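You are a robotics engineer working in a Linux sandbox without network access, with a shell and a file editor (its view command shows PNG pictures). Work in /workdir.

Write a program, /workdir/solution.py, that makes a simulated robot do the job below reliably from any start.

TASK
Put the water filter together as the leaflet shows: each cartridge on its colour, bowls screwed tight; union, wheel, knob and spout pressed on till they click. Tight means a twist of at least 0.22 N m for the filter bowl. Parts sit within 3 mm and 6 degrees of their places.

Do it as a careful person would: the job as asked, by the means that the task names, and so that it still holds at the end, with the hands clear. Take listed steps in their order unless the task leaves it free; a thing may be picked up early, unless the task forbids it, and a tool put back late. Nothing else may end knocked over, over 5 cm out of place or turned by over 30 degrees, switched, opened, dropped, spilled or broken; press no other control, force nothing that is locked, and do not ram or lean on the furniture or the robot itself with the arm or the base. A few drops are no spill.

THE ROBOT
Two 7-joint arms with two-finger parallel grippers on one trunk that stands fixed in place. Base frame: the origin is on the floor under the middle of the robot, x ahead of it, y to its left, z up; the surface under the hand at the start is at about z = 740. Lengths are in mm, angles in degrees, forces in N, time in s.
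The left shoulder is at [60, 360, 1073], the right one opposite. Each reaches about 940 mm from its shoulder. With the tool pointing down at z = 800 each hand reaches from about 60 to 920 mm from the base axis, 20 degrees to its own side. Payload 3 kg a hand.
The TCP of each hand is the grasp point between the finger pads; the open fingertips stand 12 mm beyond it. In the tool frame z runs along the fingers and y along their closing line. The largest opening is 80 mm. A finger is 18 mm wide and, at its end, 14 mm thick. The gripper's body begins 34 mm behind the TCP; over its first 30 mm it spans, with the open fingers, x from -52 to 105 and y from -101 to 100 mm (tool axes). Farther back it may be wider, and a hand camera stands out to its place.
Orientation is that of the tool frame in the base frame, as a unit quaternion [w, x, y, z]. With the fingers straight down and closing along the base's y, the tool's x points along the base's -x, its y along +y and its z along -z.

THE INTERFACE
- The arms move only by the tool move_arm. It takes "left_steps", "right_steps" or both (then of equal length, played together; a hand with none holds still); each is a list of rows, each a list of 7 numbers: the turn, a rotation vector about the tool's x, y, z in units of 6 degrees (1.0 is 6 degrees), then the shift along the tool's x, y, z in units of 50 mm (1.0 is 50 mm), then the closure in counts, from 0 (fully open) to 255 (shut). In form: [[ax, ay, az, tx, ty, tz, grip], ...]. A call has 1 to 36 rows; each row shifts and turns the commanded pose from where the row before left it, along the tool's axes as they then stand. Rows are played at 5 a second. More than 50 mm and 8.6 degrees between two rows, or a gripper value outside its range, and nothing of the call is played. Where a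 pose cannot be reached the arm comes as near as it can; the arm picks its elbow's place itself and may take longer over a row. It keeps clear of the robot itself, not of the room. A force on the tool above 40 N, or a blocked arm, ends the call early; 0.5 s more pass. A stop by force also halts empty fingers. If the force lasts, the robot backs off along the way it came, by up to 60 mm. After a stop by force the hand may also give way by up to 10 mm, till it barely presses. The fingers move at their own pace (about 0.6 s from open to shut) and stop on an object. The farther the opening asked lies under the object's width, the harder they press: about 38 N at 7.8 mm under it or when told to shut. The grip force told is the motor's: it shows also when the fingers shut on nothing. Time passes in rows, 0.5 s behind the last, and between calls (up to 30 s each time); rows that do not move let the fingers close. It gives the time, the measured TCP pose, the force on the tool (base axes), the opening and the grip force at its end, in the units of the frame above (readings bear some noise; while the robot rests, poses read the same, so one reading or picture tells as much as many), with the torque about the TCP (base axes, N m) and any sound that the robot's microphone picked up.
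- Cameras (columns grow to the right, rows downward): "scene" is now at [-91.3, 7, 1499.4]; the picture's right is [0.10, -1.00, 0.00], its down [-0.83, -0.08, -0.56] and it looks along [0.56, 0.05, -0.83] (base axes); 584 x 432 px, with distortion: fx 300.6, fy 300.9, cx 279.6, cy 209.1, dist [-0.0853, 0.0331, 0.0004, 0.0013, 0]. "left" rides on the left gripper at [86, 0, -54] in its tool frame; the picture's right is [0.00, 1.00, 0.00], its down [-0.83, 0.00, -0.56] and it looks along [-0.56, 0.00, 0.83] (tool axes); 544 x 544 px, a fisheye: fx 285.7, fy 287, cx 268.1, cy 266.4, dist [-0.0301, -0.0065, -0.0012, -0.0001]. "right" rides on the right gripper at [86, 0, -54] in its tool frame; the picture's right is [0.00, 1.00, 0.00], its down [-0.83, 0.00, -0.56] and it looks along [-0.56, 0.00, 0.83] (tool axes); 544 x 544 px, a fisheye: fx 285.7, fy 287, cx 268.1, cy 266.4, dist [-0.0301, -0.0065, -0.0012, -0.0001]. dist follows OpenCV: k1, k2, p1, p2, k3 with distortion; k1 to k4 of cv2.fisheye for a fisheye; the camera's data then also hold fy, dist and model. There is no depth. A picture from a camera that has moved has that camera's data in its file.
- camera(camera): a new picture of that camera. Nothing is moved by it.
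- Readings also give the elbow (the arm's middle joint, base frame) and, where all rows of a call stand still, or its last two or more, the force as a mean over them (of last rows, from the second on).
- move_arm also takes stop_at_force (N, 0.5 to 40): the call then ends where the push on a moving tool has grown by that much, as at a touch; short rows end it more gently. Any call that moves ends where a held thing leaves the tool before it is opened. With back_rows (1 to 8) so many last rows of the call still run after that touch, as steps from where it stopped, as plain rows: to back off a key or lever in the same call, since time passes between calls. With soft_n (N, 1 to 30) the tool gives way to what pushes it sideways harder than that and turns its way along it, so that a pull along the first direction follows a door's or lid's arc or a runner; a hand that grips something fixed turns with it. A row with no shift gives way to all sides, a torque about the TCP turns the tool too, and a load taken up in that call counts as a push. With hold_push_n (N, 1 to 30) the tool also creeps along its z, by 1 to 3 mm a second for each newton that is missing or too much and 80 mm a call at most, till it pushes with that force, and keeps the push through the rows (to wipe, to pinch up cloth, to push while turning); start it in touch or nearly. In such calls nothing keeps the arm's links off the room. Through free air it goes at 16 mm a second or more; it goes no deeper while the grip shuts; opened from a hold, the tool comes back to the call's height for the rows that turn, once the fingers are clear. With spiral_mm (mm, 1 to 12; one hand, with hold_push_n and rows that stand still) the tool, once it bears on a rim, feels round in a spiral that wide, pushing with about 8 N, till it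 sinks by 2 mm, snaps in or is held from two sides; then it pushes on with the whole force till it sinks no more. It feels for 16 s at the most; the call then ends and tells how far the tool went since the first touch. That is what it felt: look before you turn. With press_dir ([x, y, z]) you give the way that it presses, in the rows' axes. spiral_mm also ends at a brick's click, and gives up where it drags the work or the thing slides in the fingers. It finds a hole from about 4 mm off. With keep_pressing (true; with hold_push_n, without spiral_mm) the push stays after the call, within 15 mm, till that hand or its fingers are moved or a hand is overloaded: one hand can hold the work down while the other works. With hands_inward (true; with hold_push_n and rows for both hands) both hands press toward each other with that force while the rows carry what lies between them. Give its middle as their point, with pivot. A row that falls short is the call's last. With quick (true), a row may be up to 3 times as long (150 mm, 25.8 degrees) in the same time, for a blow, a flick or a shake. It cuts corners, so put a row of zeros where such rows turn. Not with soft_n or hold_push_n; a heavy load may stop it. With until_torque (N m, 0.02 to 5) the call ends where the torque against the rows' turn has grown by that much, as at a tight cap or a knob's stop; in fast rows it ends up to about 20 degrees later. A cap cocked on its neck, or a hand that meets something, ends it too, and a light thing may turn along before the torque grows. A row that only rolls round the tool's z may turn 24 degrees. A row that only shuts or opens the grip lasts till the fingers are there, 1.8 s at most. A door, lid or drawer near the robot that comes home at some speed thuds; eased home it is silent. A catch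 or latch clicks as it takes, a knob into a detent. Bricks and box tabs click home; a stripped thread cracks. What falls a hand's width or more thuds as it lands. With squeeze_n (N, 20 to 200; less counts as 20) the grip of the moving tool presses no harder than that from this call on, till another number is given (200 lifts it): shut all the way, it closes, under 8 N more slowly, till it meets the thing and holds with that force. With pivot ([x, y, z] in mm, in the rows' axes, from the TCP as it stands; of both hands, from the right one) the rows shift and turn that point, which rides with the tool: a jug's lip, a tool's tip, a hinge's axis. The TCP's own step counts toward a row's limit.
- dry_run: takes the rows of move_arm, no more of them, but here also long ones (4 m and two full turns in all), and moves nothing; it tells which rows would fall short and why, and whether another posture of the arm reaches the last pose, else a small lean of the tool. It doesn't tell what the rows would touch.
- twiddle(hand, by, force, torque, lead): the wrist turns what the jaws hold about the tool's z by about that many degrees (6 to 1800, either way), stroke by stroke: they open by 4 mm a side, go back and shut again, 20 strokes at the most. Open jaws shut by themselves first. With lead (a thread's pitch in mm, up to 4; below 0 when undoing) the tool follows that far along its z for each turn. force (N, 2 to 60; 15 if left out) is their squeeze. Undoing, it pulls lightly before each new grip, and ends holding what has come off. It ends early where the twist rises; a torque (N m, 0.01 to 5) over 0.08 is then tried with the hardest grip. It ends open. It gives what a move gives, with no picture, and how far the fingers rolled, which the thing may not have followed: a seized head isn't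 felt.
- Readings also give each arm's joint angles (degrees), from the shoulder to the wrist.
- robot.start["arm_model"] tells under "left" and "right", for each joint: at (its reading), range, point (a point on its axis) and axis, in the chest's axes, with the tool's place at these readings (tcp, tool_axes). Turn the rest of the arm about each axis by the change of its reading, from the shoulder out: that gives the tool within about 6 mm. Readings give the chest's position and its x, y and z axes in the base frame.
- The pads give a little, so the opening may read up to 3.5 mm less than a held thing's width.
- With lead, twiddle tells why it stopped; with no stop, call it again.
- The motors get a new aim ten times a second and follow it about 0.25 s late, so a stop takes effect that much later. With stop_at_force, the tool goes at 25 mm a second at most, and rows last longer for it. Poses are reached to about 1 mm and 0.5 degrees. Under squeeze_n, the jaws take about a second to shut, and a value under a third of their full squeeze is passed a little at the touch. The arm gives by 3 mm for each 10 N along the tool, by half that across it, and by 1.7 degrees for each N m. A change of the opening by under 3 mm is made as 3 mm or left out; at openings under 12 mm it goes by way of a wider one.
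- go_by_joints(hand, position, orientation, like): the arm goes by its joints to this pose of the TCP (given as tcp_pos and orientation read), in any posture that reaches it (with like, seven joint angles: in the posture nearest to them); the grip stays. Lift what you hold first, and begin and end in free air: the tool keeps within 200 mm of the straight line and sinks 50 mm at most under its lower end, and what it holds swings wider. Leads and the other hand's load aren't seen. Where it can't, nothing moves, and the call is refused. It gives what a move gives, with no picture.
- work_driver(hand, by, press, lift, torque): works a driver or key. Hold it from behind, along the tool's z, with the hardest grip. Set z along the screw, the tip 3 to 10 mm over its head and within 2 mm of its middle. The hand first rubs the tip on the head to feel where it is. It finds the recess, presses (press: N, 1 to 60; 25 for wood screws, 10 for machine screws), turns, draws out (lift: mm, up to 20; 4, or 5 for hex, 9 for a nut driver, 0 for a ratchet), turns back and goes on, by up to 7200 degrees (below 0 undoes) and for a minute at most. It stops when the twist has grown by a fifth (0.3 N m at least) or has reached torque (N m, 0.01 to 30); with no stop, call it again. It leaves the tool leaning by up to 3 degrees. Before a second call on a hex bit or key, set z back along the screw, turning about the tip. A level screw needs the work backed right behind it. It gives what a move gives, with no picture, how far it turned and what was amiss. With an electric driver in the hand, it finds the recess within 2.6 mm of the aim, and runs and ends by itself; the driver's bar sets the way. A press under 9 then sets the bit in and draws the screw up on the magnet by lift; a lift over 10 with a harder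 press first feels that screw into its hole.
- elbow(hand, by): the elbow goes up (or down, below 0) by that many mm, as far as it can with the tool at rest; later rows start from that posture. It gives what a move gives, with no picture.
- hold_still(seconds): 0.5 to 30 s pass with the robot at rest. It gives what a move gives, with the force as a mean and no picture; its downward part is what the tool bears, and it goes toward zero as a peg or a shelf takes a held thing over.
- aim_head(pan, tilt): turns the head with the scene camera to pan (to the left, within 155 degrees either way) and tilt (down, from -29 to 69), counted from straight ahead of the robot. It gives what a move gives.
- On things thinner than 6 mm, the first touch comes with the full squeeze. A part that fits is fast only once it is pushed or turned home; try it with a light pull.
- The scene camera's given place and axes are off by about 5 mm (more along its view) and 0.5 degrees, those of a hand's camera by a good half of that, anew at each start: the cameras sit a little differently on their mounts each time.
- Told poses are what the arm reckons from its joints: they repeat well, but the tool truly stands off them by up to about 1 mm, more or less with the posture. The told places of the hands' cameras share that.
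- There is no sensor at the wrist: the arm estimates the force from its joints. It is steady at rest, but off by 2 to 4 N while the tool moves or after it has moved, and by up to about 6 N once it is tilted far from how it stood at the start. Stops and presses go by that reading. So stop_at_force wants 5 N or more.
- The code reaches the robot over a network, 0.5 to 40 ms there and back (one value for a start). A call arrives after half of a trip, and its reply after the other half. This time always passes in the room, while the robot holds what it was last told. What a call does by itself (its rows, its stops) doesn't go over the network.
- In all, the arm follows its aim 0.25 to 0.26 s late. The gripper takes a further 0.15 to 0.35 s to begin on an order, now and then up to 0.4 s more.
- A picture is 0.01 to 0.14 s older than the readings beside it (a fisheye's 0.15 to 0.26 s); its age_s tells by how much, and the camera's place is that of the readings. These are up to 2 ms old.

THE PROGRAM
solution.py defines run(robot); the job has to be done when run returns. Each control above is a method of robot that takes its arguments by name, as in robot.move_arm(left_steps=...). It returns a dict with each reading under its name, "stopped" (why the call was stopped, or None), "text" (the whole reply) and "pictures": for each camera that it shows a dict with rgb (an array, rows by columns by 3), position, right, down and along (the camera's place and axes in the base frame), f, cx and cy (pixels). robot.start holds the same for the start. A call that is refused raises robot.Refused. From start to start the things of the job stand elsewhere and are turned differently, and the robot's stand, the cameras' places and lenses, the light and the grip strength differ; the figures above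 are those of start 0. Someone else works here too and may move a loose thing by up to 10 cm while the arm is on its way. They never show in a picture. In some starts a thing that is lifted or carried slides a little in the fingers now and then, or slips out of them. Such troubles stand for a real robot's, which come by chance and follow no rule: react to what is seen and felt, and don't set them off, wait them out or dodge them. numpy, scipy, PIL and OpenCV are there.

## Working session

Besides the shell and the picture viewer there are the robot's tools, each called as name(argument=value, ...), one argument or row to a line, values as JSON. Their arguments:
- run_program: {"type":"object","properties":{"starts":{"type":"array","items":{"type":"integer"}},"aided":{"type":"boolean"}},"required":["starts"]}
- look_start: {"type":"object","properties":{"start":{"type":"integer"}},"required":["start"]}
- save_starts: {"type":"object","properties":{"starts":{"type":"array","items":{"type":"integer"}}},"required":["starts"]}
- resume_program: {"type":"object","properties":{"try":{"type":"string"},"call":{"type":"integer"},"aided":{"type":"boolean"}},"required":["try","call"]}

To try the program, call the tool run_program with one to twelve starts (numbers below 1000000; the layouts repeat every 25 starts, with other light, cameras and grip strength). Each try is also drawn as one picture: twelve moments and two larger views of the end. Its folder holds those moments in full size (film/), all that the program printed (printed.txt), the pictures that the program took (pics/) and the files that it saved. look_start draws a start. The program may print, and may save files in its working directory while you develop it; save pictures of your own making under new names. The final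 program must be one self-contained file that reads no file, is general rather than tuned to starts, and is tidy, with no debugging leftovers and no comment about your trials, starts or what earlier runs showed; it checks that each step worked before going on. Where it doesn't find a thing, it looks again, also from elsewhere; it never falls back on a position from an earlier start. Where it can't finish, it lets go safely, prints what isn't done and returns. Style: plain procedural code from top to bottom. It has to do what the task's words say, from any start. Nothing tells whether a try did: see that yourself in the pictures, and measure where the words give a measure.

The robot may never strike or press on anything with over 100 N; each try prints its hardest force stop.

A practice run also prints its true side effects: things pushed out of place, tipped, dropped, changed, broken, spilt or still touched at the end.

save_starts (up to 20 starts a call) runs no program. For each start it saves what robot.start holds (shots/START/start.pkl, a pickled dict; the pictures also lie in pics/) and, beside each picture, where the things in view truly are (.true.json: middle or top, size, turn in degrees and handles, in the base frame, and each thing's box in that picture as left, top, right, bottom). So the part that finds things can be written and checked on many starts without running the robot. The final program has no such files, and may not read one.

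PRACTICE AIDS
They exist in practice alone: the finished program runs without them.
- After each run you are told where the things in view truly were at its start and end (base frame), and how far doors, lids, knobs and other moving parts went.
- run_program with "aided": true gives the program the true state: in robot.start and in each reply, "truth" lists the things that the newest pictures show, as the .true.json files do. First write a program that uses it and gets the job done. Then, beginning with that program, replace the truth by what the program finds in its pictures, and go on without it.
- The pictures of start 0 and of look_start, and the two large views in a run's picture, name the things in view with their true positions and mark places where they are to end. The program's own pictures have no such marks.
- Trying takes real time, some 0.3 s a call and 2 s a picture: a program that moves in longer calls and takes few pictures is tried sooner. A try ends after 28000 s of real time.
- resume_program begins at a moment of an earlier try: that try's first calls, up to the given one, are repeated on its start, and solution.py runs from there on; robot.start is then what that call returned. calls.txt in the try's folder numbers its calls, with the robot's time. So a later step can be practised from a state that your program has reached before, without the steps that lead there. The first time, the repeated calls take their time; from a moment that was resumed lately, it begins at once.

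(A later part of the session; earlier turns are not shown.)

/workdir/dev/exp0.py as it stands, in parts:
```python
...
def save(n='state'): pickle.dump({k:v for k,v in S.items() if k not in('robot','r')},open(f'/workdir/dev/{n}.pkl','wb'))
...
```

run_program(
  starts=[249,231,240,245,226,228,230,234,237,244],
)

```text
start 249: the program ran to its end; ended at 1975 s after 1004 calls; force stops 2, the hardest at 40 N; side effects: none; picture: runs/053_start249/film.png
truly, at the start (base frame, mm): filter base middle [479.0, 111.0, 770.0], turned 23.0 degrees; bowl seal middle [430.0, 313.0, 758.0], turned -90.0 degrees; sediment cartridge middle [489.0, 570.0, 758.0], turned -179.0 degrees; centring disc middle [306.0, 313.0, 751.0], turned 72.0 degrees; bowl seal middle [515.0, 313.0, 758.0], turned -90.0 degrees; carbon cartridge middle [714.0, 476.0, 758.0], turned -85.0 degrees; centring disc middle [515.0, 391.0, 760.0], turned -90.0 degrees; bowl seal middle [600.0, 313.0, 758.0], turned -90.0 degrees; mineral cartridge middle [404.0, 566.0, 758.0], turned 3.0 degrees; centring disc middle [569.0, 504.0, 759.0], turned 146.0 degrees; inlet strainer middle [355.0, 459.0, 764.0], turned 172.0 degrees; filter bowl middle [425.0, -374.0, 776.0], turned -168.0 degrees; filter bowl middle [595.0, -176.0, 776.0], turned 177.0 degrees; filter bowl middle [335.0, -185.0, 776.0], turned -108.0 degrees; hose union middle [423.0, 438.0, 764.0], turned 173.0 degrees; month wheel middle [444.0, -245.0, 756.0], turned -101.0 degrees
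truly, at the end (base frame, mm): filter base middle [479.0, 110.0, 770.0], turned 24.0 degrees; bowl seal middle [551.0, 175.0, 777.0], turned -38.0 degrees; sediment cartridge middle [383.0, 101.0, 817.0], turned 144.0 degrees; centring disc middle [551.0, 176.0, 859.0], turned 42.0 degrees; bowl seal middle [467.0, 138.0, 777.0], turned -132.0 degrees; carbon cartridge middle [467.0, 138.0, 817.0], turned 54.0 degrees; centring disc middle [383.0, 102.0, 859.0], turned 84.0 degrees; bowl seal middle [382.0, 101.0, 777.0], turned -171.0 degrees; mineral cartridge middle [551.0, 175.0, 817.0], turned -142.0 degrees; centring disc middle [467.0, 137.0, 859.0], turned -117.0 degrees; filter bowl middle [551.0, 175.0, 837.0], turned 6.0 degrees; filter bowl middle [382.0, 101.0, 837.0], turned 28.0 degrees; filter bowl middle [467.0, 138.0, 837.0], turned -17.0 degrees; hose union middle [374.0, 19.0, 802.0], turned 24.0 degrees; month wheel middle [453.0, 54.0, 790.0], turned 166.0 degrees; flow knob middle [537.0, 90.0, 793.0], turned -82.0 degrees
The filter is assembled.

start 231: the program ran to its end; ended at 1813 s after 934 calls; force stops 0; side effects: none; picture: runs/053_start231/film.png
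truly, at the start (base frame, mm): filter base middle [542.0, -27.0, 770.0], turned -85.0 degrees; bowl seal middle [423.0, 223.0, 758.0], turned -92.0 degrees; sediment cartridge middle [513.0, 372.0, 790.0], turned -92.0 degrees; centring disc middle [660.0, 318.0, 751.0], turned -64.0 degrees; bowl seal middle [508.0, 220.0, 758.0], turned -92.0 degrees; carbon cartridge middle [590.0, 347.0, 790.0], turned -162.0 degrees; centring disc middle [450.0, 297.0, 759.0], turned 165.0 degrees; bowl seal middle [593.0, 217.0, 758.0], turned -92.0 degrees; mineral cartridge middle [347.0, 194.0, 790.0], turned 107.0 degrees; centring disc middle [452.0, 382.0, 759.0], turned 21.0 degrees; inlet strainer middle [306.0, 346.0, 747.0], turned -88.0 degrees; filter bowl middle [529.0, -296.0, 777.0], turned 79.0 degrees; filter bowl middle [600.0, -450.0, 776.0], turned -174.0 degrees; filter bowl middle [355.0, -428.0, 777.0], turned 84.0 degrees; hose union middle [322.0, 438.0, 757.0], turned -46.0 degrees; month wheel middle [393.0, -227.0, 756.0], turned 42.0 degrees
truly, at the end (base frame, mm): filter base middle [541.0, -27.0, 770.0], turned -84.0 degrees; bowl seal middle [580.0, -115.0, 777.0], turned -10.0 degrees; sediment cartridge middle [562.0, 68.0, 817.0], turned -131.0 degrees; centring disc middle [562.0, 67.0, 859.0], turned -59.0 degrees; bowl seal middle [563.0, 67.0, 777.0], turned -110.0 degrees; carbon cartridge middle [571.0, -24.0, 817.0], turned 174.0 degrees; centring disc middle [580.0, -116.0, 859.0], turned 66.0 degrees; bowl seal middle [571.0, -24.0, 777.0], turned -102.0 degrees; mineral cartridge middle [580.0, -115.0, 817.0], turned 39.0 degrees; centring disc middle [571.0, -24.0, 859.0], turned -137.0 degrees; filter bowl middle [571.0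, -24.0, 837.0], turned -12.0 degrees; filter bowl middle [562.0, 68.0, 837.0], turned -88.0 degrees; filter bowl middle [580.0, -115.0, 837.0], turned -24.0 degrees; hose union middle [486.0, 101.0, 802.0], turned -84.0 degrees; month wheel middle [495.0, 15.0, 790.0], turned -86.0 degrees; flow knob middle [504.0, -77.0, 793.0], turned 42.0 degrees
The filter is assembled.

start 240: the program ran to its end; ended at 2074 s after 1058 calls; force stops 0; side effects: none; picture: runs/053_start240/film.png
truly, at the start (base frame, mm): filter base middle [561.0, -62.0, 770.0], turned -96.0 degrees; bowl seal middle [434.0, 163.0, 758.0], turned -88.0 degrees; sediment cartridge middle [486.0, 417.0, 758.0], turned 1.0 degrees; centring disc middle [432.0, 241.0, 760.0], turned -88.0 degrees; bowl seal middle [519.0, 165.0, 758.0], turned -88.0 degrees; carbon cartridge middle [571.0, 344.0, 790.0], turned -75.0 degrees; centring disc middle [517.0, 243.0, 760.0], turned -88.0 degrees; bowl seal middle [604.0, 168.0, 758.0], turned -88.0 degrees; mineral cartridge middle [416.0, 345.0, 790.0], turned 12.0 degrees; centring disc middle [577.0, 242.0, 759.0], turned 94.0 degrees; inlet strainer middle [466.0, 295.0, 764.0], turned -92.0 degrees; filter bowl middle [560.0, -365.0, 777.0], turned -136.0 degrees; filter bowl middle [594.0, -520.0, 776.0], turned -164.0 degrees; filter bowl middle [491.0, -510.0, 776.0], turned -155.0 degrees; hose union middle [341.0, 282.0, 764.0], turned -53.0 degrees; month wheel middle [376.0, -396.0, 756.0], turned 8.0 degrees
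truly, at the end (base frame, mm): filter base middle [561.0, -62.0, 770.0], turned -96.0 degrees; bowl seal middle [582.0, -157.0, 777.0], turned 80.0 degrees; sediment cartridge middle [602.0, 26.0, 817.0], turned 99.0 degrees; centring disc middle [592.0, -66.0, 859.0], turned -108.0 degrees; bowl seal middle [602.0, 26.0, 777.0], turned -153.0 degrees; carbon cartridge middle [592.0, -66.0, 817.0], turned 160.0 degrees; centring disc middle [601.0, 25.0, 859.0], turned -168.0 degrees; bowl seal middle [591.0, -65.0, 777.0], turned -138.0 degrees; mineral cartridge middle [582.0, -157.0, 817.0], turned -37.0 degrees; centring disc middle [582.0, -158.0, 859.0], turned 99.0 degrees; filter bowl middle [601.0, 26.0, 837.0], turned -93.0 degrees; filter bowl middle [591.0, -65.0, 837.0], turned -156.0 degrees; filter bowl middle [581.0, -157.0, 837.0], turned -122.0 degrees; hose union middle [534.0, 74.0, 802.0], turned -96.0 degrees; month wheel middle [525.0, -12.0, 790.0], turned 83.0 degrees; flow knob middle [515.0, -104.0, 793.0], turned 132.0 degrees
The filter is assembled.

start 245: the program ran to its end; ended at 1854 s after 990 calls; force stops 1, the hardest at 40 N; side effects: none; picture: runs/053_start245/film.png
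truly, at the start (base frame, mm): filter base middle [514.0, 158.0, 770.0], turned -173.0 degrees; bowl seal middle [479.0, 344.0, 758.0], turned -90.0 degrees; sediment cartridge middle [399.0, 508.0, 790.0], turned -83.0 degrees; centring disc middle [574.0, 515.0, 759.0], turned -20.0 degrees; bowl seal middle [564.0, 344.0, 758.0], turned -90.0 degrees; carbon cartridge middle [442.0, 429.0, 790.0], turned -154.0 degrees; centring disc middle [529.0, 420.0, 759.0], turned -135.0 degrees; bowl seal middle [649.0, 344.0, 758.0], turned -90.0 degrees; mineral cartridge middle [505.0, 488.0, 790.0], turned 168.0 degrees; centring disc middle [707.0, 494.0, 751.0], turned 37.0 degrees; inlet strainer middle [385.0, 561.0, 756.0], turned 174.0 degrees; filter bowl middle [674.0, -158.0, 777.0], turned -176.0 degrees; filter bowl middle [694.0, -279.0, 776.0], turned -102.0 degrees; filter bowl middle [390.0, -227.0, 776.0], turned 139.0 degrees; hose union middle [362.0, 402.0, 761.0], turned -104.0 degrees; month wheel middle [575.0, -156.0, 756.0], turned -178.0 degrees
truly, at the end (base frame, mm): filter base middle [514.0, 158.0, 770.0], turned -173.0 degrees; bowl seal middle [427.0, 117.0, 777.0], turned 174.0 degrees; sediment cartridge middle [609.0, 140.0, 817.0], turned 150.0 degrees; centring disc middle [609.0, 140.0, 859.0], turned -102.0 degrees; bowl seal middle [518.0, 128.0, 777.0], turned -142.0 degrees; carbon cartridge middle [517.0, 128.0, 817.0], turned 31.0 degrees; centring disc middle [426.0, 116.0, 859.0], turned 163.0 degrees; bowl seal middle [609.0, 139.0, 777.0], turned -157.0 degrees; mineral cartridge middle [426.0, 116.0, 817.0], turned -94.0 degrees; centring disc middle [518.0, 129.0, 859.0], turned -165.0 degrees; filter bowl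 middle [609.0, 140.0, 837.0], turned -118.0 degrees; filter bowl middle [517.0, 128.0, 837.0], turned -26.0 degrees; filter bowl middle [426.0, 116.0, 837.0], turned -79.0 degrees; hose union middle [640.0, 216.0, 802.0], turned -172.0 degrees; month wheel middle [554.0, 205.0, 790.0], turned -87.0 degrees; flow knob middle [463.0, 194.0, 793.0], turned -177.0 degrees
The filter is assembled.

start 226: the program ran to its end; ended at 1956 s after 1025 calls; force stops 0; side effects: none; picture: runs/053_start226/film.png
truly, at the start (base frame, mm): filter base middle [470.0, 67.0, 770.0], turned 9.0 degrees; bowl seal middle [417.0, 286.0, 758.0], turned -88.0 degrees; sediment cartridge middle [502.0, 465.0, 790.0], turned 139.0 degrees; centring disc middle [415.0, 364.0, 760.0], turned -88.0 degrees; bowl seal middle [502.0, 289.0, 758.0], turned -88.0 degrees; carbon cartridge middle [624.0, 464.0, 790.0], turned -88.0 degrees; centring disc middle [326.0, 362.0, 759.0], turned 43.0 degrees; bowl seal middle [587.0, 291.0, 758.0], turned -88.0 degrees; mineral cartridge middle [421.0, 477.0, 790.0], turned -47.0 degrees; centring disc middle [562.0, 360.0, 759.0], turned 86.0 degrees; inlet strainer middle [514.0, 354.0, 764.0], turned 76.0 degrees; filter bowl middle [353.0, -234.0, 776.0], turned 35.0 degrees; filter bowl middle [488.0, -389.0, 776.0], turned -147.0 degrees; filter bowl middle [596.0, -289.0, 777.0], turned 74.0 degrees; hose union middle [341.0, 455.0, 764.0], turned 109.0 degrees; month wheel middle [504.0, -283.0, 756.0], turned -133.0 degrees
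truly, at the end (base frame, mm): filter base middle [469.0, 67.0, 770.0], turned 9.0 degrees; bowl seal middle [557.0, 111.0, 777.0], turned -81.0 degrees; sediment cartridge middle [373.0, 83.0, 817.0], turned -60.0 degrees; centring disc middle [465.0, 96.0, 859.0], turned -124.0 degrees; bowl seal middle [465.0, 97.0, 777.0], turned -94.0 degrees; carbon cartridge middle [465.0, 96.0, 817.0], turned 25.0 degrees; centring disc middle [556.0, 111.0, 859.0], turned 8.0 degrees; bowl seal middle [374.0, 83.0, 777.0], turned -126.0 degrees; mineral cartridge middle [556.0, 111.0, 817.0], turned -19.0 degrees; centring disc middle [374.0, 83.0, 859.0], turned -111.0 degrees; filter bowl middle [465.0, 97.0, 837.0], turned -55.0 degrees; filter bowl middle [556.0, 111.0, 837.0], turned -87.0 degrees; filter bowl middle [374.0, 83.0, 837.0], turned 66.0 degrees; hose union middle [344.0, 6.0, 802.0], turned 10.0 degrees; month wheel middle [430.0, 19.0, 790.0], turned -165.0 degrees; flow knob middle [521.0, 33.0, 793.0], turned 108.0 degrees
The filter is assembled.

start 228: the program ran to its end; ended at 2070 s after 1072 calls; force stops 0; side effects: none; picture: runs/053_start228/film.png
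truly, at the start (base frame, mm): filter base middle [530.0, 81.0, 770.0], turned 160.0 degrees; bowl seal middle [467.0, 307.0, 758.0], turned -88.0 degrees; sediment cartridge middle [536.0, 490.0, 790.0], turned 15.0 degrees; centring disc middle [479.0, 408.0, 759.0], turned -14.0 degrees; bowl seal middle [552.0, 311.0, 758.0], turned -88.0 degrees; carbon cartridge middle [568.0, 561.0, 759.0], turned 4.0 degrees; centring disc middle [560.0, 407.0, 759.0], turned 96.0 degrees; bowl seal middle [637.0, 314.0, 758.0], turned -88.0 degrees; mineral cartridge middle [444.0, 480.0, 790.0], turned -125.0 degrees; centring disc middle [707.0, 512.0, 751.0], turned 108.0 degrees; inlet strainer middle [483.0, 238.0, 747.0], turned 7.0 degrees; filter bowl middle [633.0, -150.0, 776.0], turned 173.0 degrees; filter bowl middle [662.0, -361.0, 776.0], turned -150.0 degrees; filter bowl middle [564.0, -294.0, 777.0], turned 112.0 degrees; hose union middle [370.0, 432.0, 764.0], turned 170.0 degrees; month wheel middle [414.0, -154.0, 756.0], turned -58.0 degrees
truly, at the end (base frame, mm): filter base middle [529.0, 80.0, 770.0], turned 161.0 degrees; bowl seal middle [433.0, 82.0, 777.0], turned -26.0 degrees; sediment cartridge middle [606.0, 22.0, 817.0], turned 161.0 degrees; centring disc middle [520.0, 52.0, 859.0], turned 58.0 degrees; bowl seal middle [606.0, 21.0, 777.0], turned -77.0 degrees; carbon cartridge middle [520.0, 52.0, 817.0], turned 161.0 degrees; centring disc middle [433.0, 82.0, 859.0], turned 139.0 degrees; bowl seal middle [520.0, 51.0, 777.0], turned -139.0 degrees; mineral cartridge middle [433.0, 82.0, 817.0], turned -129.0 degrees; centring disc middle [606.0, 22.0, 859.0], turned 149.0 degrees; filter bowl middle [519.0, 52.0, 837.0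], turned 42.0 degrees; filter bowl middle [606.0, 21.0, 837.0], turned 114.0 degrees; filter bowl middle [433.0, 82.0, 837.0], turned 1.0 degrees; hose union middle [668.0, 76.0, 802.0], turned 162.0 degrees; month wheel middle [587.0, 105.0, 790.0], turned -158.0 degrees; flow knob middle [500.0, 135.0, 793.0], turned -110.0 degrees
The filter is assembled.

start 230: the program ran to its end; ended at 1608 s after 803 calls; force stops 0; side effects: none; picture: runs/053_start230/film.png
truly, at the start (base frame, mm): filter base middle [698.0, 4.0, 770.0], turned -144.0 degrees; bowl seal middle [604.0, 270.0, 758.0], turned -97.0 degrees; sediment cartridge middle [541.0, 444.0, 790.0], turned -66.0 degrees; centring disc middle [825.0, 358.0, 759.0], turned -90.0 degrees; bowl seal middle [689.0, 260.0, 758.0], turned -97.0 degrees; carbon cartridge middle [797.0, 505.0, 758.0], turned -9.0 degrees; centring disc middle [717.0, 394.0, 759.0], turned 64.0 degrees; bowl seal middle [773.0, 250.0, 758.0], turned -97.0 degrees; mineral cartridge middle [529.0, 376.0, 790.0], turned 18.0 degrees; centring disc middle [706.0, 463.0, 751.0], turned -177.0 degrees; inlet strainer middle [588.0, 192.0, 747.0], turned -6.0 degrees; filter bowl middle [807.0, -220.0, 776.0], turned -82.0 degrees; filter bowl middle [570.0, -249.0, 777.0], turned -168.0 degrees; filter bowl middle [635.0, -420.0, 775.0], turned -50.0 degrees; hose union middle [529.0, 239.0, 764.0], turned -83.0 degrees; month wheel middle [677.0, -359.0, 756.0], turned 172.0 degrees
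truly, at the end (base frame, mm): filter base middle [697.0, 4.0, 770.0], turned -144.0 degrees; bowl seal middle [640.0, -74.0, 777.0], turned -148.0 degrees; sediment cartridge middle [790.0, 33.0, 817.0], turned -164.0 degrees; centring disc middle [641.0, -74.0, 859.0], turned -56.0 degrees; bowl seal middle [715.0, -21.0, 777.0], turned 95.0 degrees; carbon cartridge middle [715.0, -20.0, 817.0], turned -8.0 degrees; centring disc middle [790.0, 33.0, 859.0], turned -35.0 degrees; bowl seal middle [790.0, 33.0, 777.0], turned -79.0 degrees; mineral cartridge middle [640.0, -74.0, 817.0], turned 23.0 degrees; centring disc middle [714.0, -20.0, 859.0], turned 167.0 degrees; filter bowl middle [640.0, -74.0, 837.0], turned 79.0 degrees; filter bowl middle [790.0, 33.0, 838.0], turned -112.0 degrees; filter bowl middle [715.0, -20.0, 837.0], turned -174.0 degrees; hose union middle [780.0, 115.0, 802.0], turned -144.0 degrees; month wheel middle [710.0, 65.0, 790.0], turned -3.0 degrees; flow knob middle [635.0, 11.0, 793.0], turned -139.0 degrees
The filter is assembled.

start 234: the program ran to its end; ended at 1633 s after 804 calls; force stops 0; side effects: none; picture: runs/053_start234/film.png
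truly, at the start (base frame, mm): filter base middle [575.0, 153.0, 770.0], turned 29.0 degrees; bowl seal middle [530.0, 363.0, 758.0], turned -90.0 degrees; sediment cartridge middle [628.0, 533.0, 790.0], turned -4.0 degrees; centring disc middle [530.0, 441.0, 760.0], turned -90.0 degrees; bowl seal middle [615.0, 363.0, 758.0], turned -90.0 degrees; carbon cartridge middle [740.0, 492.0, 790.0], turned 36.0 degrees; centring disc middle [640.0, 434.0, 759.0], turned 163.0 degrees; bowl seal middle [700.0, 363.0, 758.0], turned -90.0 degrees; mineral cartridge middle [565.0, 515.0, 790.0], turned -63.0 degrees; centring disc middle [470.0, 570.0, 751.0], turned -93.0 degrees; inlet strainer middle [556.0, 294.0, 747.0], turned 7.0 degrees; filter bowl middle [742.0, -155.0, 776.0], turned -116.0 degrees; filter bowl middle [642.0, -201.0, 777.0], turned 91.0 degrees; filter bowl middle [619.0, -315.0, 777.0], turned -125.0 degrees; hose union middle [421.0, 452.0, 764.0], turned 136.0 degrees; month wheel middle [755.0, -320.0, 753.0], turned -155.0 degrees
truly, at the end (base frame, mm): filter base middle [573.0, 153.0, 770.0], turned 29.0 degrees; bowl seal middle [640.0, 224.0, 777.0], turned -122.0 degrees; sediment cartridge middle [478.0, 134.0, 817.0], turned 12.0 degrees; centring disc middle [479.0, 135.0, 859.0], turned -32.0 degrees; bowl seal middle [559.0, 179.0, 777.0], turned -106.0 degrees; carbon cartridge middle [559.0, 179.0, 817.0], turned 154.0 degrees; centring disc middle [559.0, 179.0, 859.0], turned -179.0 degrees; bowl seal middle [479.0, 135.0, 777.0], turned -122.0 degrees; mineral cartridge middle [639.0, 224.0, 817.0], turned 101.0 degrees; centring disc middle [639.0, 223.0, 859.0], turned -63.0 degrees; filter bowl middle [559.0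, 179.0, 837.0], turned -62.0 degrees; filter bowl middle [639.0, 224.0, 837.0], turned 26.0 degrees; filter bowl middle [478.0, 135.0, 837.0], turned 38.0 degrees; hose union middle [478.0, 52.0, 802.0], turned 29.0 degrees; month wheel middle [553.0, 94.0, 790.0], turned -10.0 degrees; flow knob middle [634.0, 139.0, 793.0], turned 89.0 degrees
The filter is assembled.

start 237: the program ran to its end; ended at 2097 s after 1066 calls; force stops 0; side effects: none; picture: runs/053_start237/film.png
truly, at the start (base frame, mm): filter base middle [327.0, -40.0, 770.0], turned -78.0 degrees; bowl seal middle [380.0, 213.0, 758.0], turned -90.0 degrees; sediment cartridge middle [305.0, 466.0, 758.0], turned 8.0 degrees; centring disc middle [402.0, 312.0, 759.0], turned 5.0 degrees; bowl seal middle [465.0, 213.0, 758.0], turned -90.0 degrees; carbon cartridge middle [663.0, 387.0, 758.0], turned 95.0 degrees; centring disc middle [281.0, 152.0, 752.0], turned -20.0 degrees; bowl seal middle [550.0, 213.0, 758.0], turned -90.0 degrees; mineral cartridge middle [522.0, 390.0, 790.0], turned 15.0 degrees; centring disc middle [575.0, 280.0, 759.0], turned -172.0 degrees; inlet strainer middle [343.0, 155.0, 756.0], turned -69.0 degrees; filter bowl middle [548.0, -473.0, 775.0], turned -135.0 degrees; filter bowl middle [420.0, -474.0, 775.0], turned -164.0 degrees; filter bowl middle [432.0, -381.0, 776.0], turned -171.0 degrees; hose union middle [276.0, 243.0, 764.0], turned 48.0 degrees; month wheel middle [358.0, -335.0, 756.0], turned -80.0 degrees
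truly, at the end (base frame, mm): filter base middle [327.0, -40.0, 770.0], turned -77.0 degrees; bowl seal middle [377.0, -124.0, 777.0], turned -3.0 degrees; sediment cartridge middle [337.0, 56.0, 817.0], turned -152.0 degrees; centring disc middle [357.0, -34.0, 859.0], turned 149.0 degrees; bowl seal middle [357.0, -35.0, 777.0], turned -124.0 degrees; carbon cartridge middle [357.0, -34.0, 817.0], turned -3.0 degrees; centring disc middle [376.0, -124.0, 859.0], turned -44.0 degrees; bowl seal middle [337.0, 56.0, 777.0], turned -64.0 degrees; mineral cartridge middle [376.0, -124.0, 817.0], turned -107.0 degrees; centring disc middle [337.0, 55.0, 859.0], turned 145.0 degrees; filter bowl middle [337.0, 56.0, 837.0], turned -24.0 degrees; filter bowl middle [357.0, -34.0, 837.0], turned -117.0 degrees; filter bowl middle [377.0, -124.0, 837.0], turned -110.0 degrees; hose union middle [258.0, 80.0, 802.0], turned -76.0 degrees; month wheel middle [276.0, -4.0, 790.0], turned 84.0 degrees; flow knob middle [296.0, -94.0, 793.0], turned -100.0 degrees
The filter is assembled.

start 244: the program ran to its end; ended at 1972 s after 1060 calls; force stops 0; side effects: none; picture: runs/053_start244/film.png
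truly, at the start (base frame, mm): filter base middle [516.0, 60.0, 770.0], turned -168.0 degrees; bowl seal middle [465.0, 331.0, 758.0], turned -98.0 degrees; sediment cartridge middle [602.0, 567.0, 759.0], turned 171.0 degrees; centring disc middle [512.0, 481.0, 759.0], turned 171.0 degrees; bowl seal middle [549.0, 319.0, 758.0], turned -98.0 degrees; carbon cartridge middle [666.0, 493.0, 790.0], turned -171.0 degrees; centring disc middle [381.0, 376.0, 759.0], turned 21.0 degrees; bowl seal middle [633.0, 307.0, 758.0], turned -98.0 degrees; mineral cartridge middle [389.0, 519.0, 790.0], turned 9.0 degrees; centring disc middle [668.0, 400.0, 759.0], turned -133.0 degrees; inlet strainer middle [521.0, 428.0, 764.0], turned 104.0 degrees; filter bowl middle [406.0, -68.0, 768.0], turned 93.0 degrees; filter bowl middle [562.0, -365.0, 776.0], turned 148.0 degrees; filter bowl middle [533.0, -207.0, 777.0], turned 116.0 degrees; hose union middle [392.0, 448.0, 764.0], turned -13.0 degrees; month wheel middle [424.0, -234.0, 756.0], turned 66.0 degrees
truly, at the end (base frame, mm): filter base middle [515.0, 59.0, 770.0], turned -168.0 degrees; bowl seal middle [431.0, 10.0, 777.0], turned -116.0 degrees; sediment cartridge middle [611.0, 49.0, 817.0], turned -4.0 degrees; centring disc middle [611.0, 49.0, 859.0], turned -175.0 degrees; bowl seal middle [521.0, 29.0, 777.0], turned -128.0 degrees; carbon cartridge middle [521.0, 29.0, 817.0], turned 29.0 degrees; centring disc middle [431.0, 10.0, 859.0], turned 22.0 degrees; bowl seal middle [611.0, 49.0, 777.0], turned -117.0 degrees; mineral cartridge middle [431.0, 10.0, 817.0], turned -128.0 degrees; centring disc middle [521.0, 30.0, 859.0], turned -38.0 degrees; filter bowl middle [431.0, 10.0,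 837.0], turned 78.0 degrees; filter bowl middle [521.0, 29.0, 837.0], turned -179.0 degrees; filter bowl middle [611.0, 49.0, 837.0], turned 67.0 degrees; hose union middle [635.0, 128.0, 802.0], turned -168.0 degrees; month wheel middle [551.0, 110.0, 790.0], turned 106.0 degrees; flow knob middle [461.0, 90.0, 793.0], turned 16.0 degrees
The filter is assembled.
```

```bash
cd /workdir; md5sum solution.py /tmp/solution_final2.py runs/053_start249/solution.py; head -30 runs/053_start249/calls.txt; cat dev/brief.py; cat src/85_fit.py
```

```text
15f1f607834b4d9df22c5bf211785ded  solution.py
15f1f607834b4d9df22c5bf211785ded  /tmp/solution_final2.py
15f1f607834b4d9df22c5bf211785ded  runs/053_start249/solution.py
1 0.1 s dry_run
2 3.1 s move_arm
3 3.2 s dry_run
4 7.1 s move_arm
5 7.1 s camera
6 7.2 s dry_run
7 10.3 s move_arm
8 10.3 s camera
9 10.4 s dry_run
10 13.9 s move_arm
11 13.9 s camera
12 14.1 s dry_run
13 17.2 s move_arm
14 17.2 s camera
15 17.3 s dry_run
16 20.8 s move_arm
17 20.8 s dry_run
18 23.9 s move_arm
19 23.9 s camera
20 24.1 s dry_run
21 27.2 s move_arm
22 27.2 s camera
23 27.3 s dry_run
24 30.8 s move_arm
25 30.8 s camera
26 31.0 s dry_run
27 34.1 s move_arm
28 34.1 s camera
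29 61.3 s dry_run
30 64.4 s move_arm
# a final-build try in short: runs of pictures with the calls between them; surveys folded
import sys,subprocess,re
L=subprocess.run(['python','/workdir/dev/trace.py',sys.argv[1],sys.argv[2],sys.argv[3]],capture_output=True,text=True).stdout.strip().split('\n'); out=[]; k=0
while k<len(L):
    m=re.match(r'(\S*) ?(\d+) (\d+) (\d+)_(\w)\w+ \[(.*)\]',L[k].strip() if L[k][0]!=' ' else L[k]); c,n,t,p,h,pos=m.groups(); pos=[int(x) for x in pos.split(',')]
    if h=='r' and pos[2]>1135 and abs(pos[1]+440)<40 and abs(pos[0]-370)<45: out.append(f'\n<{c} SURVEY t{t} p{p}>\n'); k+=26+12*(int(t)<20); continue
    out.append(f"{c} {p}{h}({pos[0]},{pos[1]})" + (f"@{t}" if len(c)>7 else '')); k+=1
print(' '.join(out))
# ---------------------------------------------------------------------------
# Fitting a part to the base.
# ---------------------------------------------------------------------------

CLICKING = ("union", "wheel", "knob", "spout")
TIGHT = 0.3

# How a seal may sit on its neck: home, part of the way down, or cocked with its high side on the rim.
SNAGS = [pose_of(Z * height) for height in (0, 5, 10, 16)]
SNAGS += [pose_of(rotation=turn(Z * yaw)) @ pose_of([aside, 0, height], turn(Y * tilt))
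          for aside, height, tilt in ((1.5, 8.5, 15), (2, 13, 27)) for yaw in range(0, 360, 30)]


def seat_of(cell, step):
    return cell["base"]["pose"] @ step["seat"]


def measure_base(cell, views, part):
    """Corrects the base's pose by pictures, in which a part hides some of it; tells whether they show it there."""
    before, doubt, others = cell["base"]["pose"], freedoms((1, 1, 0.5), (0, 0, 0.4)), bodies([*cell["things"][1:], part])
    fits = [refine_pose(SHAPES["base"], before, views, doubt, others)]
    fits += [fit_pose(SHAPES["base"], before, views, scale * doubt, others) for scale in (1, 3)]
    moves = [np.linalg.norm(apply(pose - before, [70 * X, -70 * X])[:, :2], axis=1).max() for pose, _ in fits]
    pose, matched = fits[np.argmax([fit[1] - 0.025 * move for fit, move in zip(fits, moves)])]
    note("  base", (pose - cell["base"]["pose"])[:3, 3], round(wrap(heading(pose[:3, 0]) - heading(cell["base"]["pose"][:3, 0])), 2), [round(float(f[1]), 2) for f in fits])  #DEBUG
    if matched > DOUBTFUL:
        place_base(cell, pose)
    return matched > DOUBTFUL


def measure_seat(cell, step, views):
    """Where a part has to go: a disc follows the top of its cartridge, which has some play."""
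    seat = seat_of(cell, step)
    if step["kind"] == "disc":
        host = min(cell["fitted"][3:6], key=lambda thing: np.linalg.norm(middle_of(thing) - seat[:3, 3]))
        others = bodies(other for other in cell["things"] if other is not host)
        pose, matched = fit_pose(SHAPES[host["kind"]], host["pose"], views, freedoms((0.7, 0.7, 0), (0.5, 0.5, 0)), others)
        offset = (apply(pose, [0, 0, 85]) - seat[:3, 3]) * [1, 1, 0]
        note("  host", offset, round(matched, 2))  #DEBUG
        if matched > DOUBTFUL and np.linalg.norm(offset) < 4:
            seat = shifted(seat, offset)
    return seat


def height_over(cell, hand, seat):
    return load_pose(cell, hand)[2, 3] - seat[2, 3]


def downward(cell, hand):
    return (tool_of(cell, hand)[:3, :3].T @ -Z).tolist()


def insert(cell, hand, step, spin):
    """Brings the load over its seat and lowers it in, feeling round for it where it misses; gives the seat or None."""
    kind, (entry, release) = step["kind"], ENTRIES[step["kind"]]
    above = carry_over(cell, hand, seat_of(cell, step) @ spin)
    if above is None or not measure_base(cell, [above], load_of(cell, hand)):
        return None
    watched = watch_load(cell, hand, shifted(seat_of(cell, step) @ spin, Z * (entry + 7)))
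    for attempt in range(4):
        seat = measure_seat(cell, step, [above]) @ spin
        goal = seat @ inverse(cell["held"][hand]["grasp"])
        over = shifted(goal, Z * max(entry + 7, tool_of(cell, hand)[2, 3] - goal[2, 3] - 10))
        path = line(tool_of(cell, hand), over, 5) + line(over, shifted(goal, Z * (entry + 7)), 5)
        blocked = follow(cell, hand, in_reach(cell, hand, path), rest=4, stop_at_force=8)
        if blocked:
            note(" blocked", height_over(cell, hand, seat), blocked[:70])  #DEBUG
            back_off(cell, hand, 12, rest=4)
        views = [take_view(cell, hand)]
        if not (holds(cell, hand) and measure_base(cell, views, load_of(cell, hand))):
            return None
        views += [side_view(cell, hand)] if watched else []
        measure_load(cell, hand, views)
        snap(views, [{"kind": kind, "pose": load_pose(cell, hand)}, cell["base"]], "hover")  #DEBUG
        if blocked:
            continue
        seat = measure_seat(cell, step, views) @ spin
        goal = seat @ inverse(cell["held"][hand]["grasp"])
        over = shifted(goal, Z * (entry + 4))
        depth, pace, touch = (15, 1.5, 5) if kind == "seal" else (-4, 2, 8)
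        path = line(tool_of(cell, hand), over, 2) + line(over, shifted(goal, Z * depth), pace)
        cell["clicks"] = 0
        if spoil_mode(step) == "offset": DEBUG["spoilt"].add(step["name"]); off = turn(Z * np.random.default_rng().uniform(0, 360)) @ X * np.random.default_rng().uniform(2, 4); note("SPOIL offset", off); path = [shifted(p, off) for p in path]  #DEBUG
        follow(cell, hand, path, stop_at_force=touch)
        note(" insert", load_pose(cell, hand)[:3, 3] - seat[:3, 3], cell["reading"][hand + "_wrist_force"], cell["clicks"])  #DEBUG
        if release < height_over(cell, hand, seat) < entry - 3:
            feel_to(cell, hand, shifted(goal, -8 * Z), 18)
            note(" harder", load_pose(cell, hand)[:3, 3] - seat[:3, 3])  #DEBUG
        elif release < height_over(cell, hand, seat) and attempt > 0:
            follow(cell, hand, [tool_of(cell, hand)], rest=4, hold_push_n=10, spiral_mm=4, press_dir=downward(cell, hand))
            note(" spiral", load_pose(cell, hand)[:3, 3] - seat[:3, 3], cell["reading"]["stopped"])  #DEBUG
        if not holds(cell, hand):
            return None
        if height_over(cell, hand, seat) <= release:
            return seat
        back_off(cell, hand, max(4, entry + 7 - height_over(cell, hand, seat)))
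    return None


def pressing_pose(cell, hand, kind, pose, along=None):
    """The tool pose in which the fingertips bear on a part, if need be with their closing line along a direction."""
    grips, widths, leans, _ = grips_of(PRESSES[kind])
    tools = pose @ grips
    costs = (leans[:, None] / 10) ** 2 + np.abs(tools[..., :3, :3] - tool_of(cell, hand)[:3, :3]).max((2, 3))
    if along is not None:
        costs += 12 * (1 - (tools[..., :3, 1] @ unit(along)) ** 2)
    costs = tool_costs(cell, tools, costs, widths, relief_of(cell), 0)[hand]
    return tools.reshape(-1, 4, 4)[costs.argmin()] if np.isfinite(costs.min()) else None


def press(cell, hand, kind, seat, force):
    """Presses a part home with the tips of the shut fingers; gives how far above its seat they left it."""
    tool = pressing_pose(cell, hand, kind, seat)
    if tool is None:
        return np.inf
    set_jaws(cell, hand, 0)
    if hover(cell, hand, tool, ENTRIES[kind][1] + 6):
        feel_to(cell, hand, shifted(tool, -18 * Z), force, 1.5)
    height = tool_of(cell, hand)[2, 3] - tool[2, 3]
    note(" press", tool_of(cell, hand)[:3, 3] - tool[:3, 3], cell["reading"][hand + "_wrist_force"], cell["clicks"])  #DEBUG
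    back_off(cell, hand, 35)
    return height


def work_seal_down(cell, hand, seat, seal, snagged):
    """Pushes a seal down its neck with a fingertip on either side, circling a little; gives how high it is left.

    Where its high side lies over the rim, one fingertip first comes down on that and draws it outward."""
    cocked = tilt_of(seal["pose"]) > 5
    low_side = unit((seal["pose"][:3, 2] if cocked else (seal["pose"] - seat)[:3, 3]) * [1, 1, 0])
    tool = pressing_pose(cell, hand, "seal", seat, low_side if cocked or snagged else None)
    if tool is None:
        return np.inf
    set_jaws(cell, hand, PRESSES["seal"][0][1])
    if not (cocked or snagged) or skin_of(seal)[:, 2].max() < seat[2, 3] + 20:
        hover(cell, hand, tool, 21)
    elif hover(cell, hand, shifted(tool, 9 * low_side), 29):
        feel_to(cell, hand, shifted(tool, 9 * low_side + 11 * Z), 6, 2)
        note(" touch", tool_of(cell, hand)[:3, 3] - tool[:3, 3], low_side)  #DEBUG
        follow(cell, hand, line(tool_of(cell, hand), shifted(tool_of(cell, hand), -9 * low_side), 0.7), hold_push_n=10)
        note(" drag", tool_of(cell, hand)[:3, 3] - tool[:3, 3], cell["reading"][hand + "_wrist_force"])  #DEBUG
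    for push in (20, 26, 27):
        middle = tool_of(cell, hand)
        circle = [shifted(middle, turn(Z * angle) @ [1.2, 0, 0]) for angle in range(0, 720, 60)]
        follow(cell, hand, [*circle, middle], hold_push_n=push)
        height = tool_of(cell, hand)[2, 3] - tool[2, 3]
        note(" work", tool_of(cell, hand)[:3, 3] - tool[:3, 3], cell["reading"][hand + "_wrist_force"])  #DEBUG
        if height < 1 or (snagged and push > 20):
            break
    back_off(cell, hand, 40)
    return height


def look_at_fit(cell, hand, step, snags=SNAGS[:1], scale=0.4):
    """The part as a picture from above shows it, looked for at these poses on its seat."""
    set_jaws(cell, hand, max(cell["opening"][hand], 60))
    view = view_from(cell, hand, tool_of(cell, hand))
    measure_base(cell, [view], {"kind": step["kind"], "pose": seat_of(cell, step)})
    guesses = [{"kind": step["kind"], "pose": seat_of(cell, step) @ snag} for snag in snags]
    found = max((settle(guess, [view], cell["things"], scale) for guess in guesses), key=lambda thing: thing["rating"])
    note(" seen", (found["pose"] - seat_of(cell, step))[:3, 3], check(cell, found), misfit_of(cell, step, found)[1])  #DEBUG
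    snap([view], [found], "fit")  #DEBUG
    return found


def misfit_of(cell, step, thing):
    """How far a thing is from a step's seat, in mm and in degrees."""
    seat, pose = seat_of(cell, step), thing["pose"]
    angle = np.linalg.norm(turn_vector(pose[:3, :3] @ seat[:3, :3].T)) if step["kind"] in KEYED else tilt_of(pose)
    return np.linalg.norm(middle_of(thing) - apply(seat, SHAPES[step["kind"]]["middle"])), angle


def sits(cell, step, thing, slack=2.9):
    distance, angle = misfit_of(cell, step, thing)
    return thing["rating"] > DOUBTFUL and distance < slack and angle < 5


def home_seal(cell, hand, step):
    """Works a seal down to the foot of its neck; gives it as last seen, and whether the fingertips felt it home."""
    found, home = look_at_fit(cell, hand, step, SNAGS, 0.6), False
    for attempt in range(6):
        if found["rating"] < DOUBTFUL or (home and sits(cell, step, found)):
            break
        home = work_seal_down(cell, hand, seat_of(cell, step), found, attempt > 0) < 1.3
        found = look_at_fit(cell, hand, step, SNAGS, 0.6)
    return found, home and found["rating"] > DOUBTFUL


def screw_tight(cell, hand, seat):
    """Turns the bowl till its twist has twice risen to the torque asked for; a bowl that binds early is undone again."""
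    park(cell, OTHER[hand])
    slid = tool_of(cell, hand)[2, 3] - load_pose(cell, hand)[2, 3] - GRIPS["bowl"][0][0][2]
    if slid > 1.5:
        bowl = load_pose(cell, hand)
        set_jaws(cell, hand, cell["held"][hand]["width"] + 8)
        feel_to(cell, hand, shifted(tool_of(cell, hand), -slid * Z), 8)
        cell["held"][hand]["grasp"] = inverse(tool_of(cell, hand)) @ bowl
        note(" regrip", slid, cell["reading"]["stopped"])  #DEBUG
    stops = 0
    for _ in range(5):
        stopped = str(command(cell, "twiddle", hand=hand, by=90 if stops else 900, force=30, torque=TIGHT, lead=3)["stopped"])
        note(" twiddle", height_over(cell, hand, seat), [cell["reading"].get(key) for key in ("fingers rolled", "strokes", hand + "_wrist_torque", hand + "_width")])  #DEBUG
        stops += "rose to the torque" in stopped
        if stops == 2 or "nothing" in stopped:
            break
    if stops == 2 and height_over(cell, hand, seat) > 2.5:
        command(cell, "twiddle", hand=hand, by=-720, force=40, torque=2 * TIGHT, lead=-3)
        return False
    return stops == 2


def clicked(cell, height):
    """Whether a part has clicked, or else is right down and has stayed so under a second round of pushing."""
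    return cell["clicks"] > 0 or (cell["refits"] > 0 and height < 3)


def drive_home(cell, hand, step, seat):
    """Pushes or screws home the load, which stands on its seat, and lets go of it; tells whether that made it fast."""
    kind = step["kind"]
    if spoil_mode(step) == "loose": DEBUG["spoilt"].add(step["name"]); note("SPOIL loose"); let_go(cell, hand, GAP if kind == "bowl" else 7); return False  #DEBUG
    if kind in CLICKING and not cell["clicks"]:
        feel_to(cell, hand, shifted(tool_of(cell, hand), -Z * (28 if kind == "spout" else 16)), 27, 1.5)
        note(" push", load_pose(cell, hand)[:3, 3] - seat[:3, 3], cell["reading"][hand + "_wrist_force"], cell["clicks"])  #DEBUG
    fast = screw_tight(cell, hand, seat) if kind == "bowl" else kind not in CLICKING or clicked(cell, height_over(cell, hand, seat))
    let_go(cell, hand, GAP if kind == "bowl" else 7)
    return fast


def finish(cell, hand, step, fast):
    """Does with the fingertips what a part on its seat still needs, and looks at it; tells whether it is home and fast."""
    kind = step["kind"]
    if kind == "strainer":
        height = press(cell, hand, kind, seat_of(cell, step), 10)
        fast = height < 4
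        if height < -3:
            cell["unsure"] = True
            return False
    for _ in range(2):
        if kind in CLICKING and kind in PRESSES and not cell["clicks"]:
            fast = clicked(cell, press(cell, hand, kind, seat_of(cell, step), 32))
    found, fast = home_seal(cell, hand, step) if kind == "seal" else (look_at_fit(cell, hand, step), fast)
    if fast and sits(cell, step, found):
        return True
    cell["things"].append({**found, "fast": fast})
    return False


def on_seat(cell, step, thing):
    """Whether a thing has entered a step's seat, though perhaps not all the way."""
    offset = middle_of(thing) - apply(seat_of(cell, step), SHAPES[step["kind"]]["middle"])
    return (np.linalg.norm(offset[:2]) < 5 and offset[2] < ENTRIES[step["kind"]][1] + 1
            and misfit_of(cell, step, thing)[1] < (36 if step["kind"] == "seal" else 7))


def refit(cell, hand, step, thing, views):
    """Goes on with a part that stands loose on its seat; tells whether it is home and fast now."""
    cell.update(clicks=0, refits=cell["refits"] + 1)
    note(" refit")  #DEBUG
    fast = True
    if step["kind"] in ("bowl", "spout"):
        move = plan_move(cell, [thing], seat_of(cell, step))
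        if not (np.isfinite(move["cost"]) and take(cell, move, views)):
            return False
        hand = move["hand"]
        fast = drive_home(cell, hand, step, seat_of(cell, step))
    forget(cell, thing)
    return finish(cell, hand, step, fast)
```

```bash
cd /workdir; cat > /tmp/m.py <<'E'
import glob
from PIL import Image, ImageDraw
W=Image.new('RGB',(4*400,3*400))
for k,s in enumerate((249,231,240,245,226,228,230,234,237,244)):
    fs=sorted((f for f in glob.glob(f'runs/053_start{s}/pics/*.png') if 'scene' not in f),key=lambda f:int(f.split('/')[-1].split('_')[0]))
    im=Image.open(fs[-1]).convert('RGB').resize((400,400),Image.LANCZOS); ImageDraw.Draw(im).text((3,3),f"{s} {fs[-1].split('/')[-1]}",fill=(255,255,0)); W.paste(im,(k%4*400,k//4*400))
W.save('/tmp/m.png')
E
python /tmp/m.py
```

```text
(no output)
```

View /tmp/m.png

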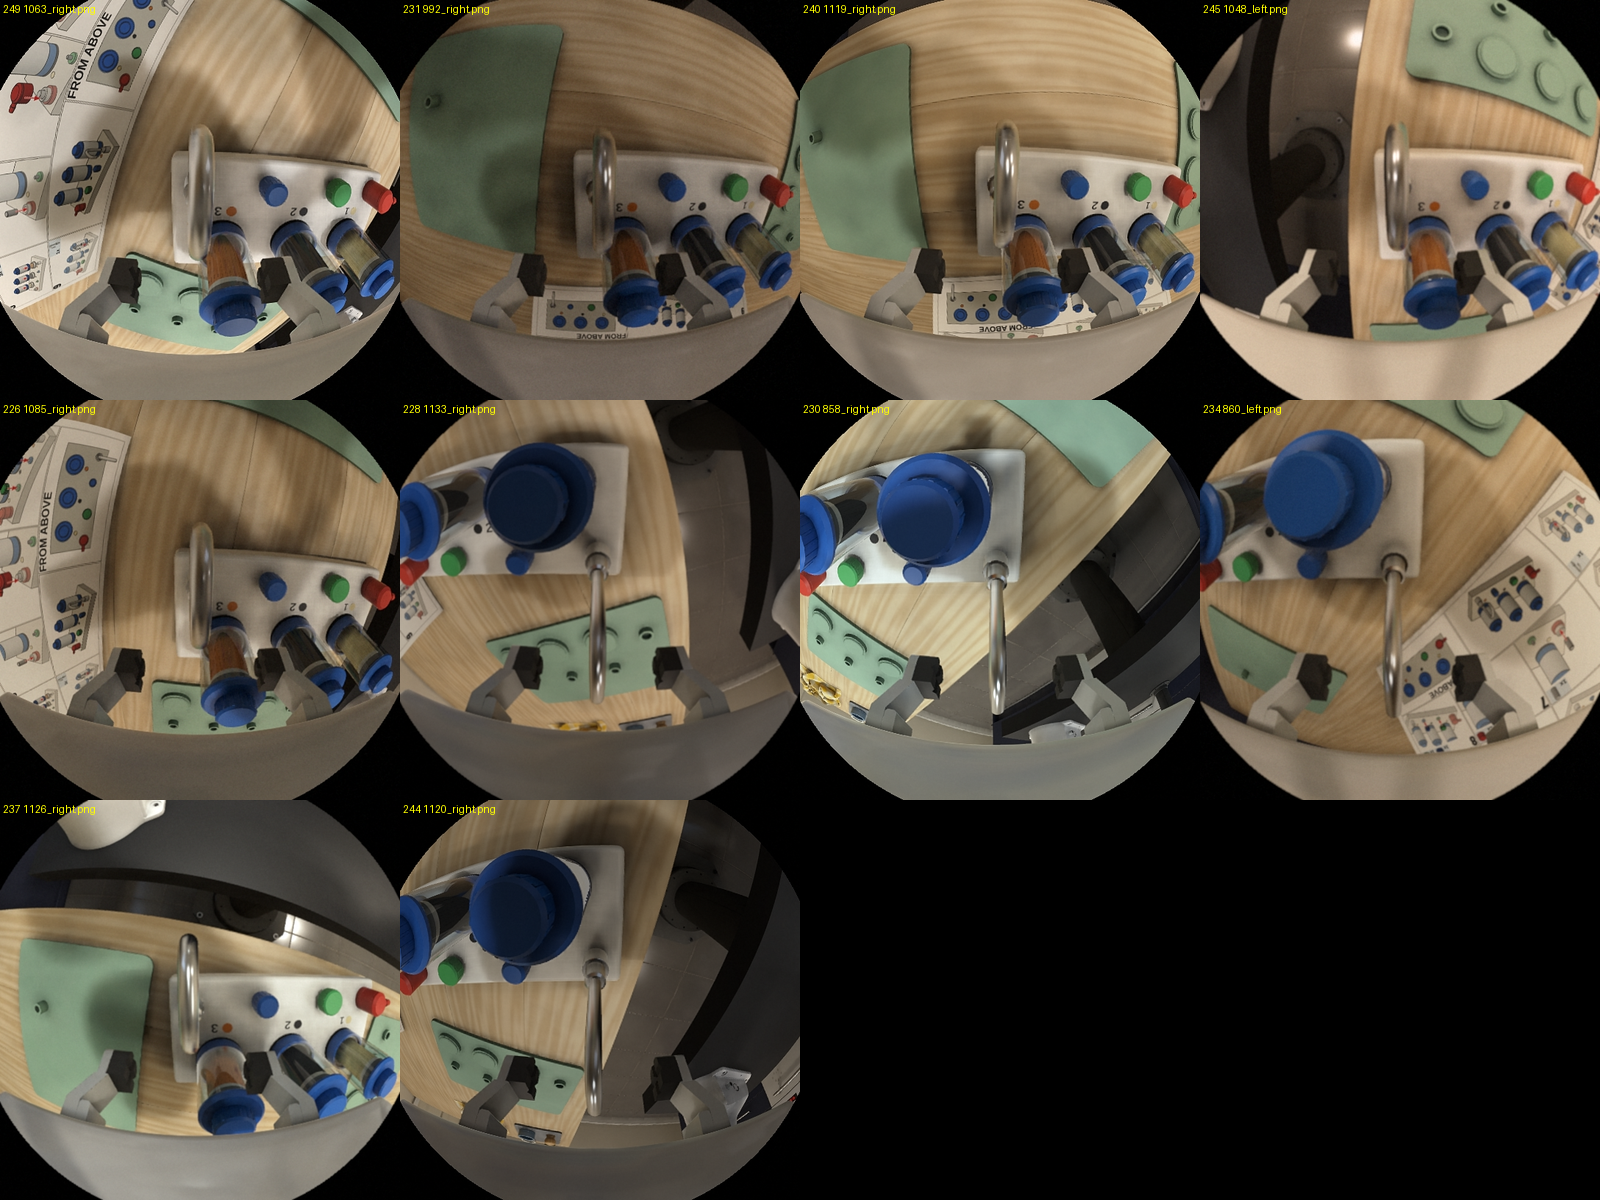

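```bash
cd /workdir; for s in 249 231 240 245 226 228 230 234 237 244; do echo "== $s: $(python dev/brief.py 053_start$s 0 99999 | grep -o 'SURVEY t[0-9]* p[0-9]*' | tr '\n' ';') twiddles $(grep -c twiddle runs/053_start$s/calls.txt) joints $(grep -c go_by runs/053_start$s/calls.txt)"; cat runs/053_start$s/printed.txt; done; cut -d' ' -f4- runs/053_start*/calls.txt | sort | uniq -c; cat dev/trace.py
```

```text
== 249: SURVEY t7 p006;SURVEY t779 p506; twiddles 6 joints 0
The filter is assembled.
== 231: SURVEY t8 p006;SURVEY t1324 p711; twiddles 6 joints 0
The filter is assembled.
== 240: SURVEY t7 p006;SURVEY t705 p493;SURVEY t964 p665; twiddles 9 joints 0
The filter is assembled.
== 245: SURVEY t7 p006;SURVEY t1511 p830;SURVEY t1642 p919; twiddles 6 joints 0
The filter is assembled.
== 226: SURVEY t7 p006;SURVEY t432 p324;SURVEY t1319 p754; twiddles 6 joints 0
The filter is assembled.
== 228: SURVEY t8 p006;SURVEY t1284 p700;SURVEY t1654 p885; twiddles 7 joints 0
The filter is assembled.
== 230: SURVEY t7 p006; twiddles 6 joints 0
The filter is assembled.
== 234: SURVEY t7 p006; twiddles 7 joints 0
The filter is assembled.
== 237: SURVEY t8 p006;SURVEY t919 p574;SURVEY t1661 p888; twiddles 6 joints 3
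The filter is assembled.
== 244: SURVEY t7 p006;SURVEY t557 p393;SURVEY t1586 p884; twiddles 6 joints 0
The filter is assembled.
   2255 camera
   2685 dry_run
    222 elbow
      3 go_by_joints
   4586 move_arm
     65 twiddle
# list a final-build try's hand pictures with call number and time, and the non-routine calls between them
import sys,glob,json,numpy as np
d='/workdir/runs/'+sys.argv[1]; a,b=float(sys.argv[2]),float(sys.argv[3])
fs=sorted((f for f in glob.glob(d+'/pics/*.json') if not f.split('/')[-1].startswith('000')),key=lambda f:int(f.split('/')[-1].split('_')[0])); k=0; between=[]
for l in open(d+'/calls.txt'):
    n,t,_,name=l.split()[:4]; t=float(t)
    if name=='camera':
        j=json.load(open(fs[k]))
        if a<=t<=b: print(''.join(between),n,round(t),fs[k].split('/')[-1][:-5],np.round(j['position']).astype(int).tolist())
        k+=1; between=[]
    else: between.append({'move_arm':'m','dry_run':'.','elbow':'e','twiddle':'T','go_by_joints':'J'}.get(name,'?'))
```

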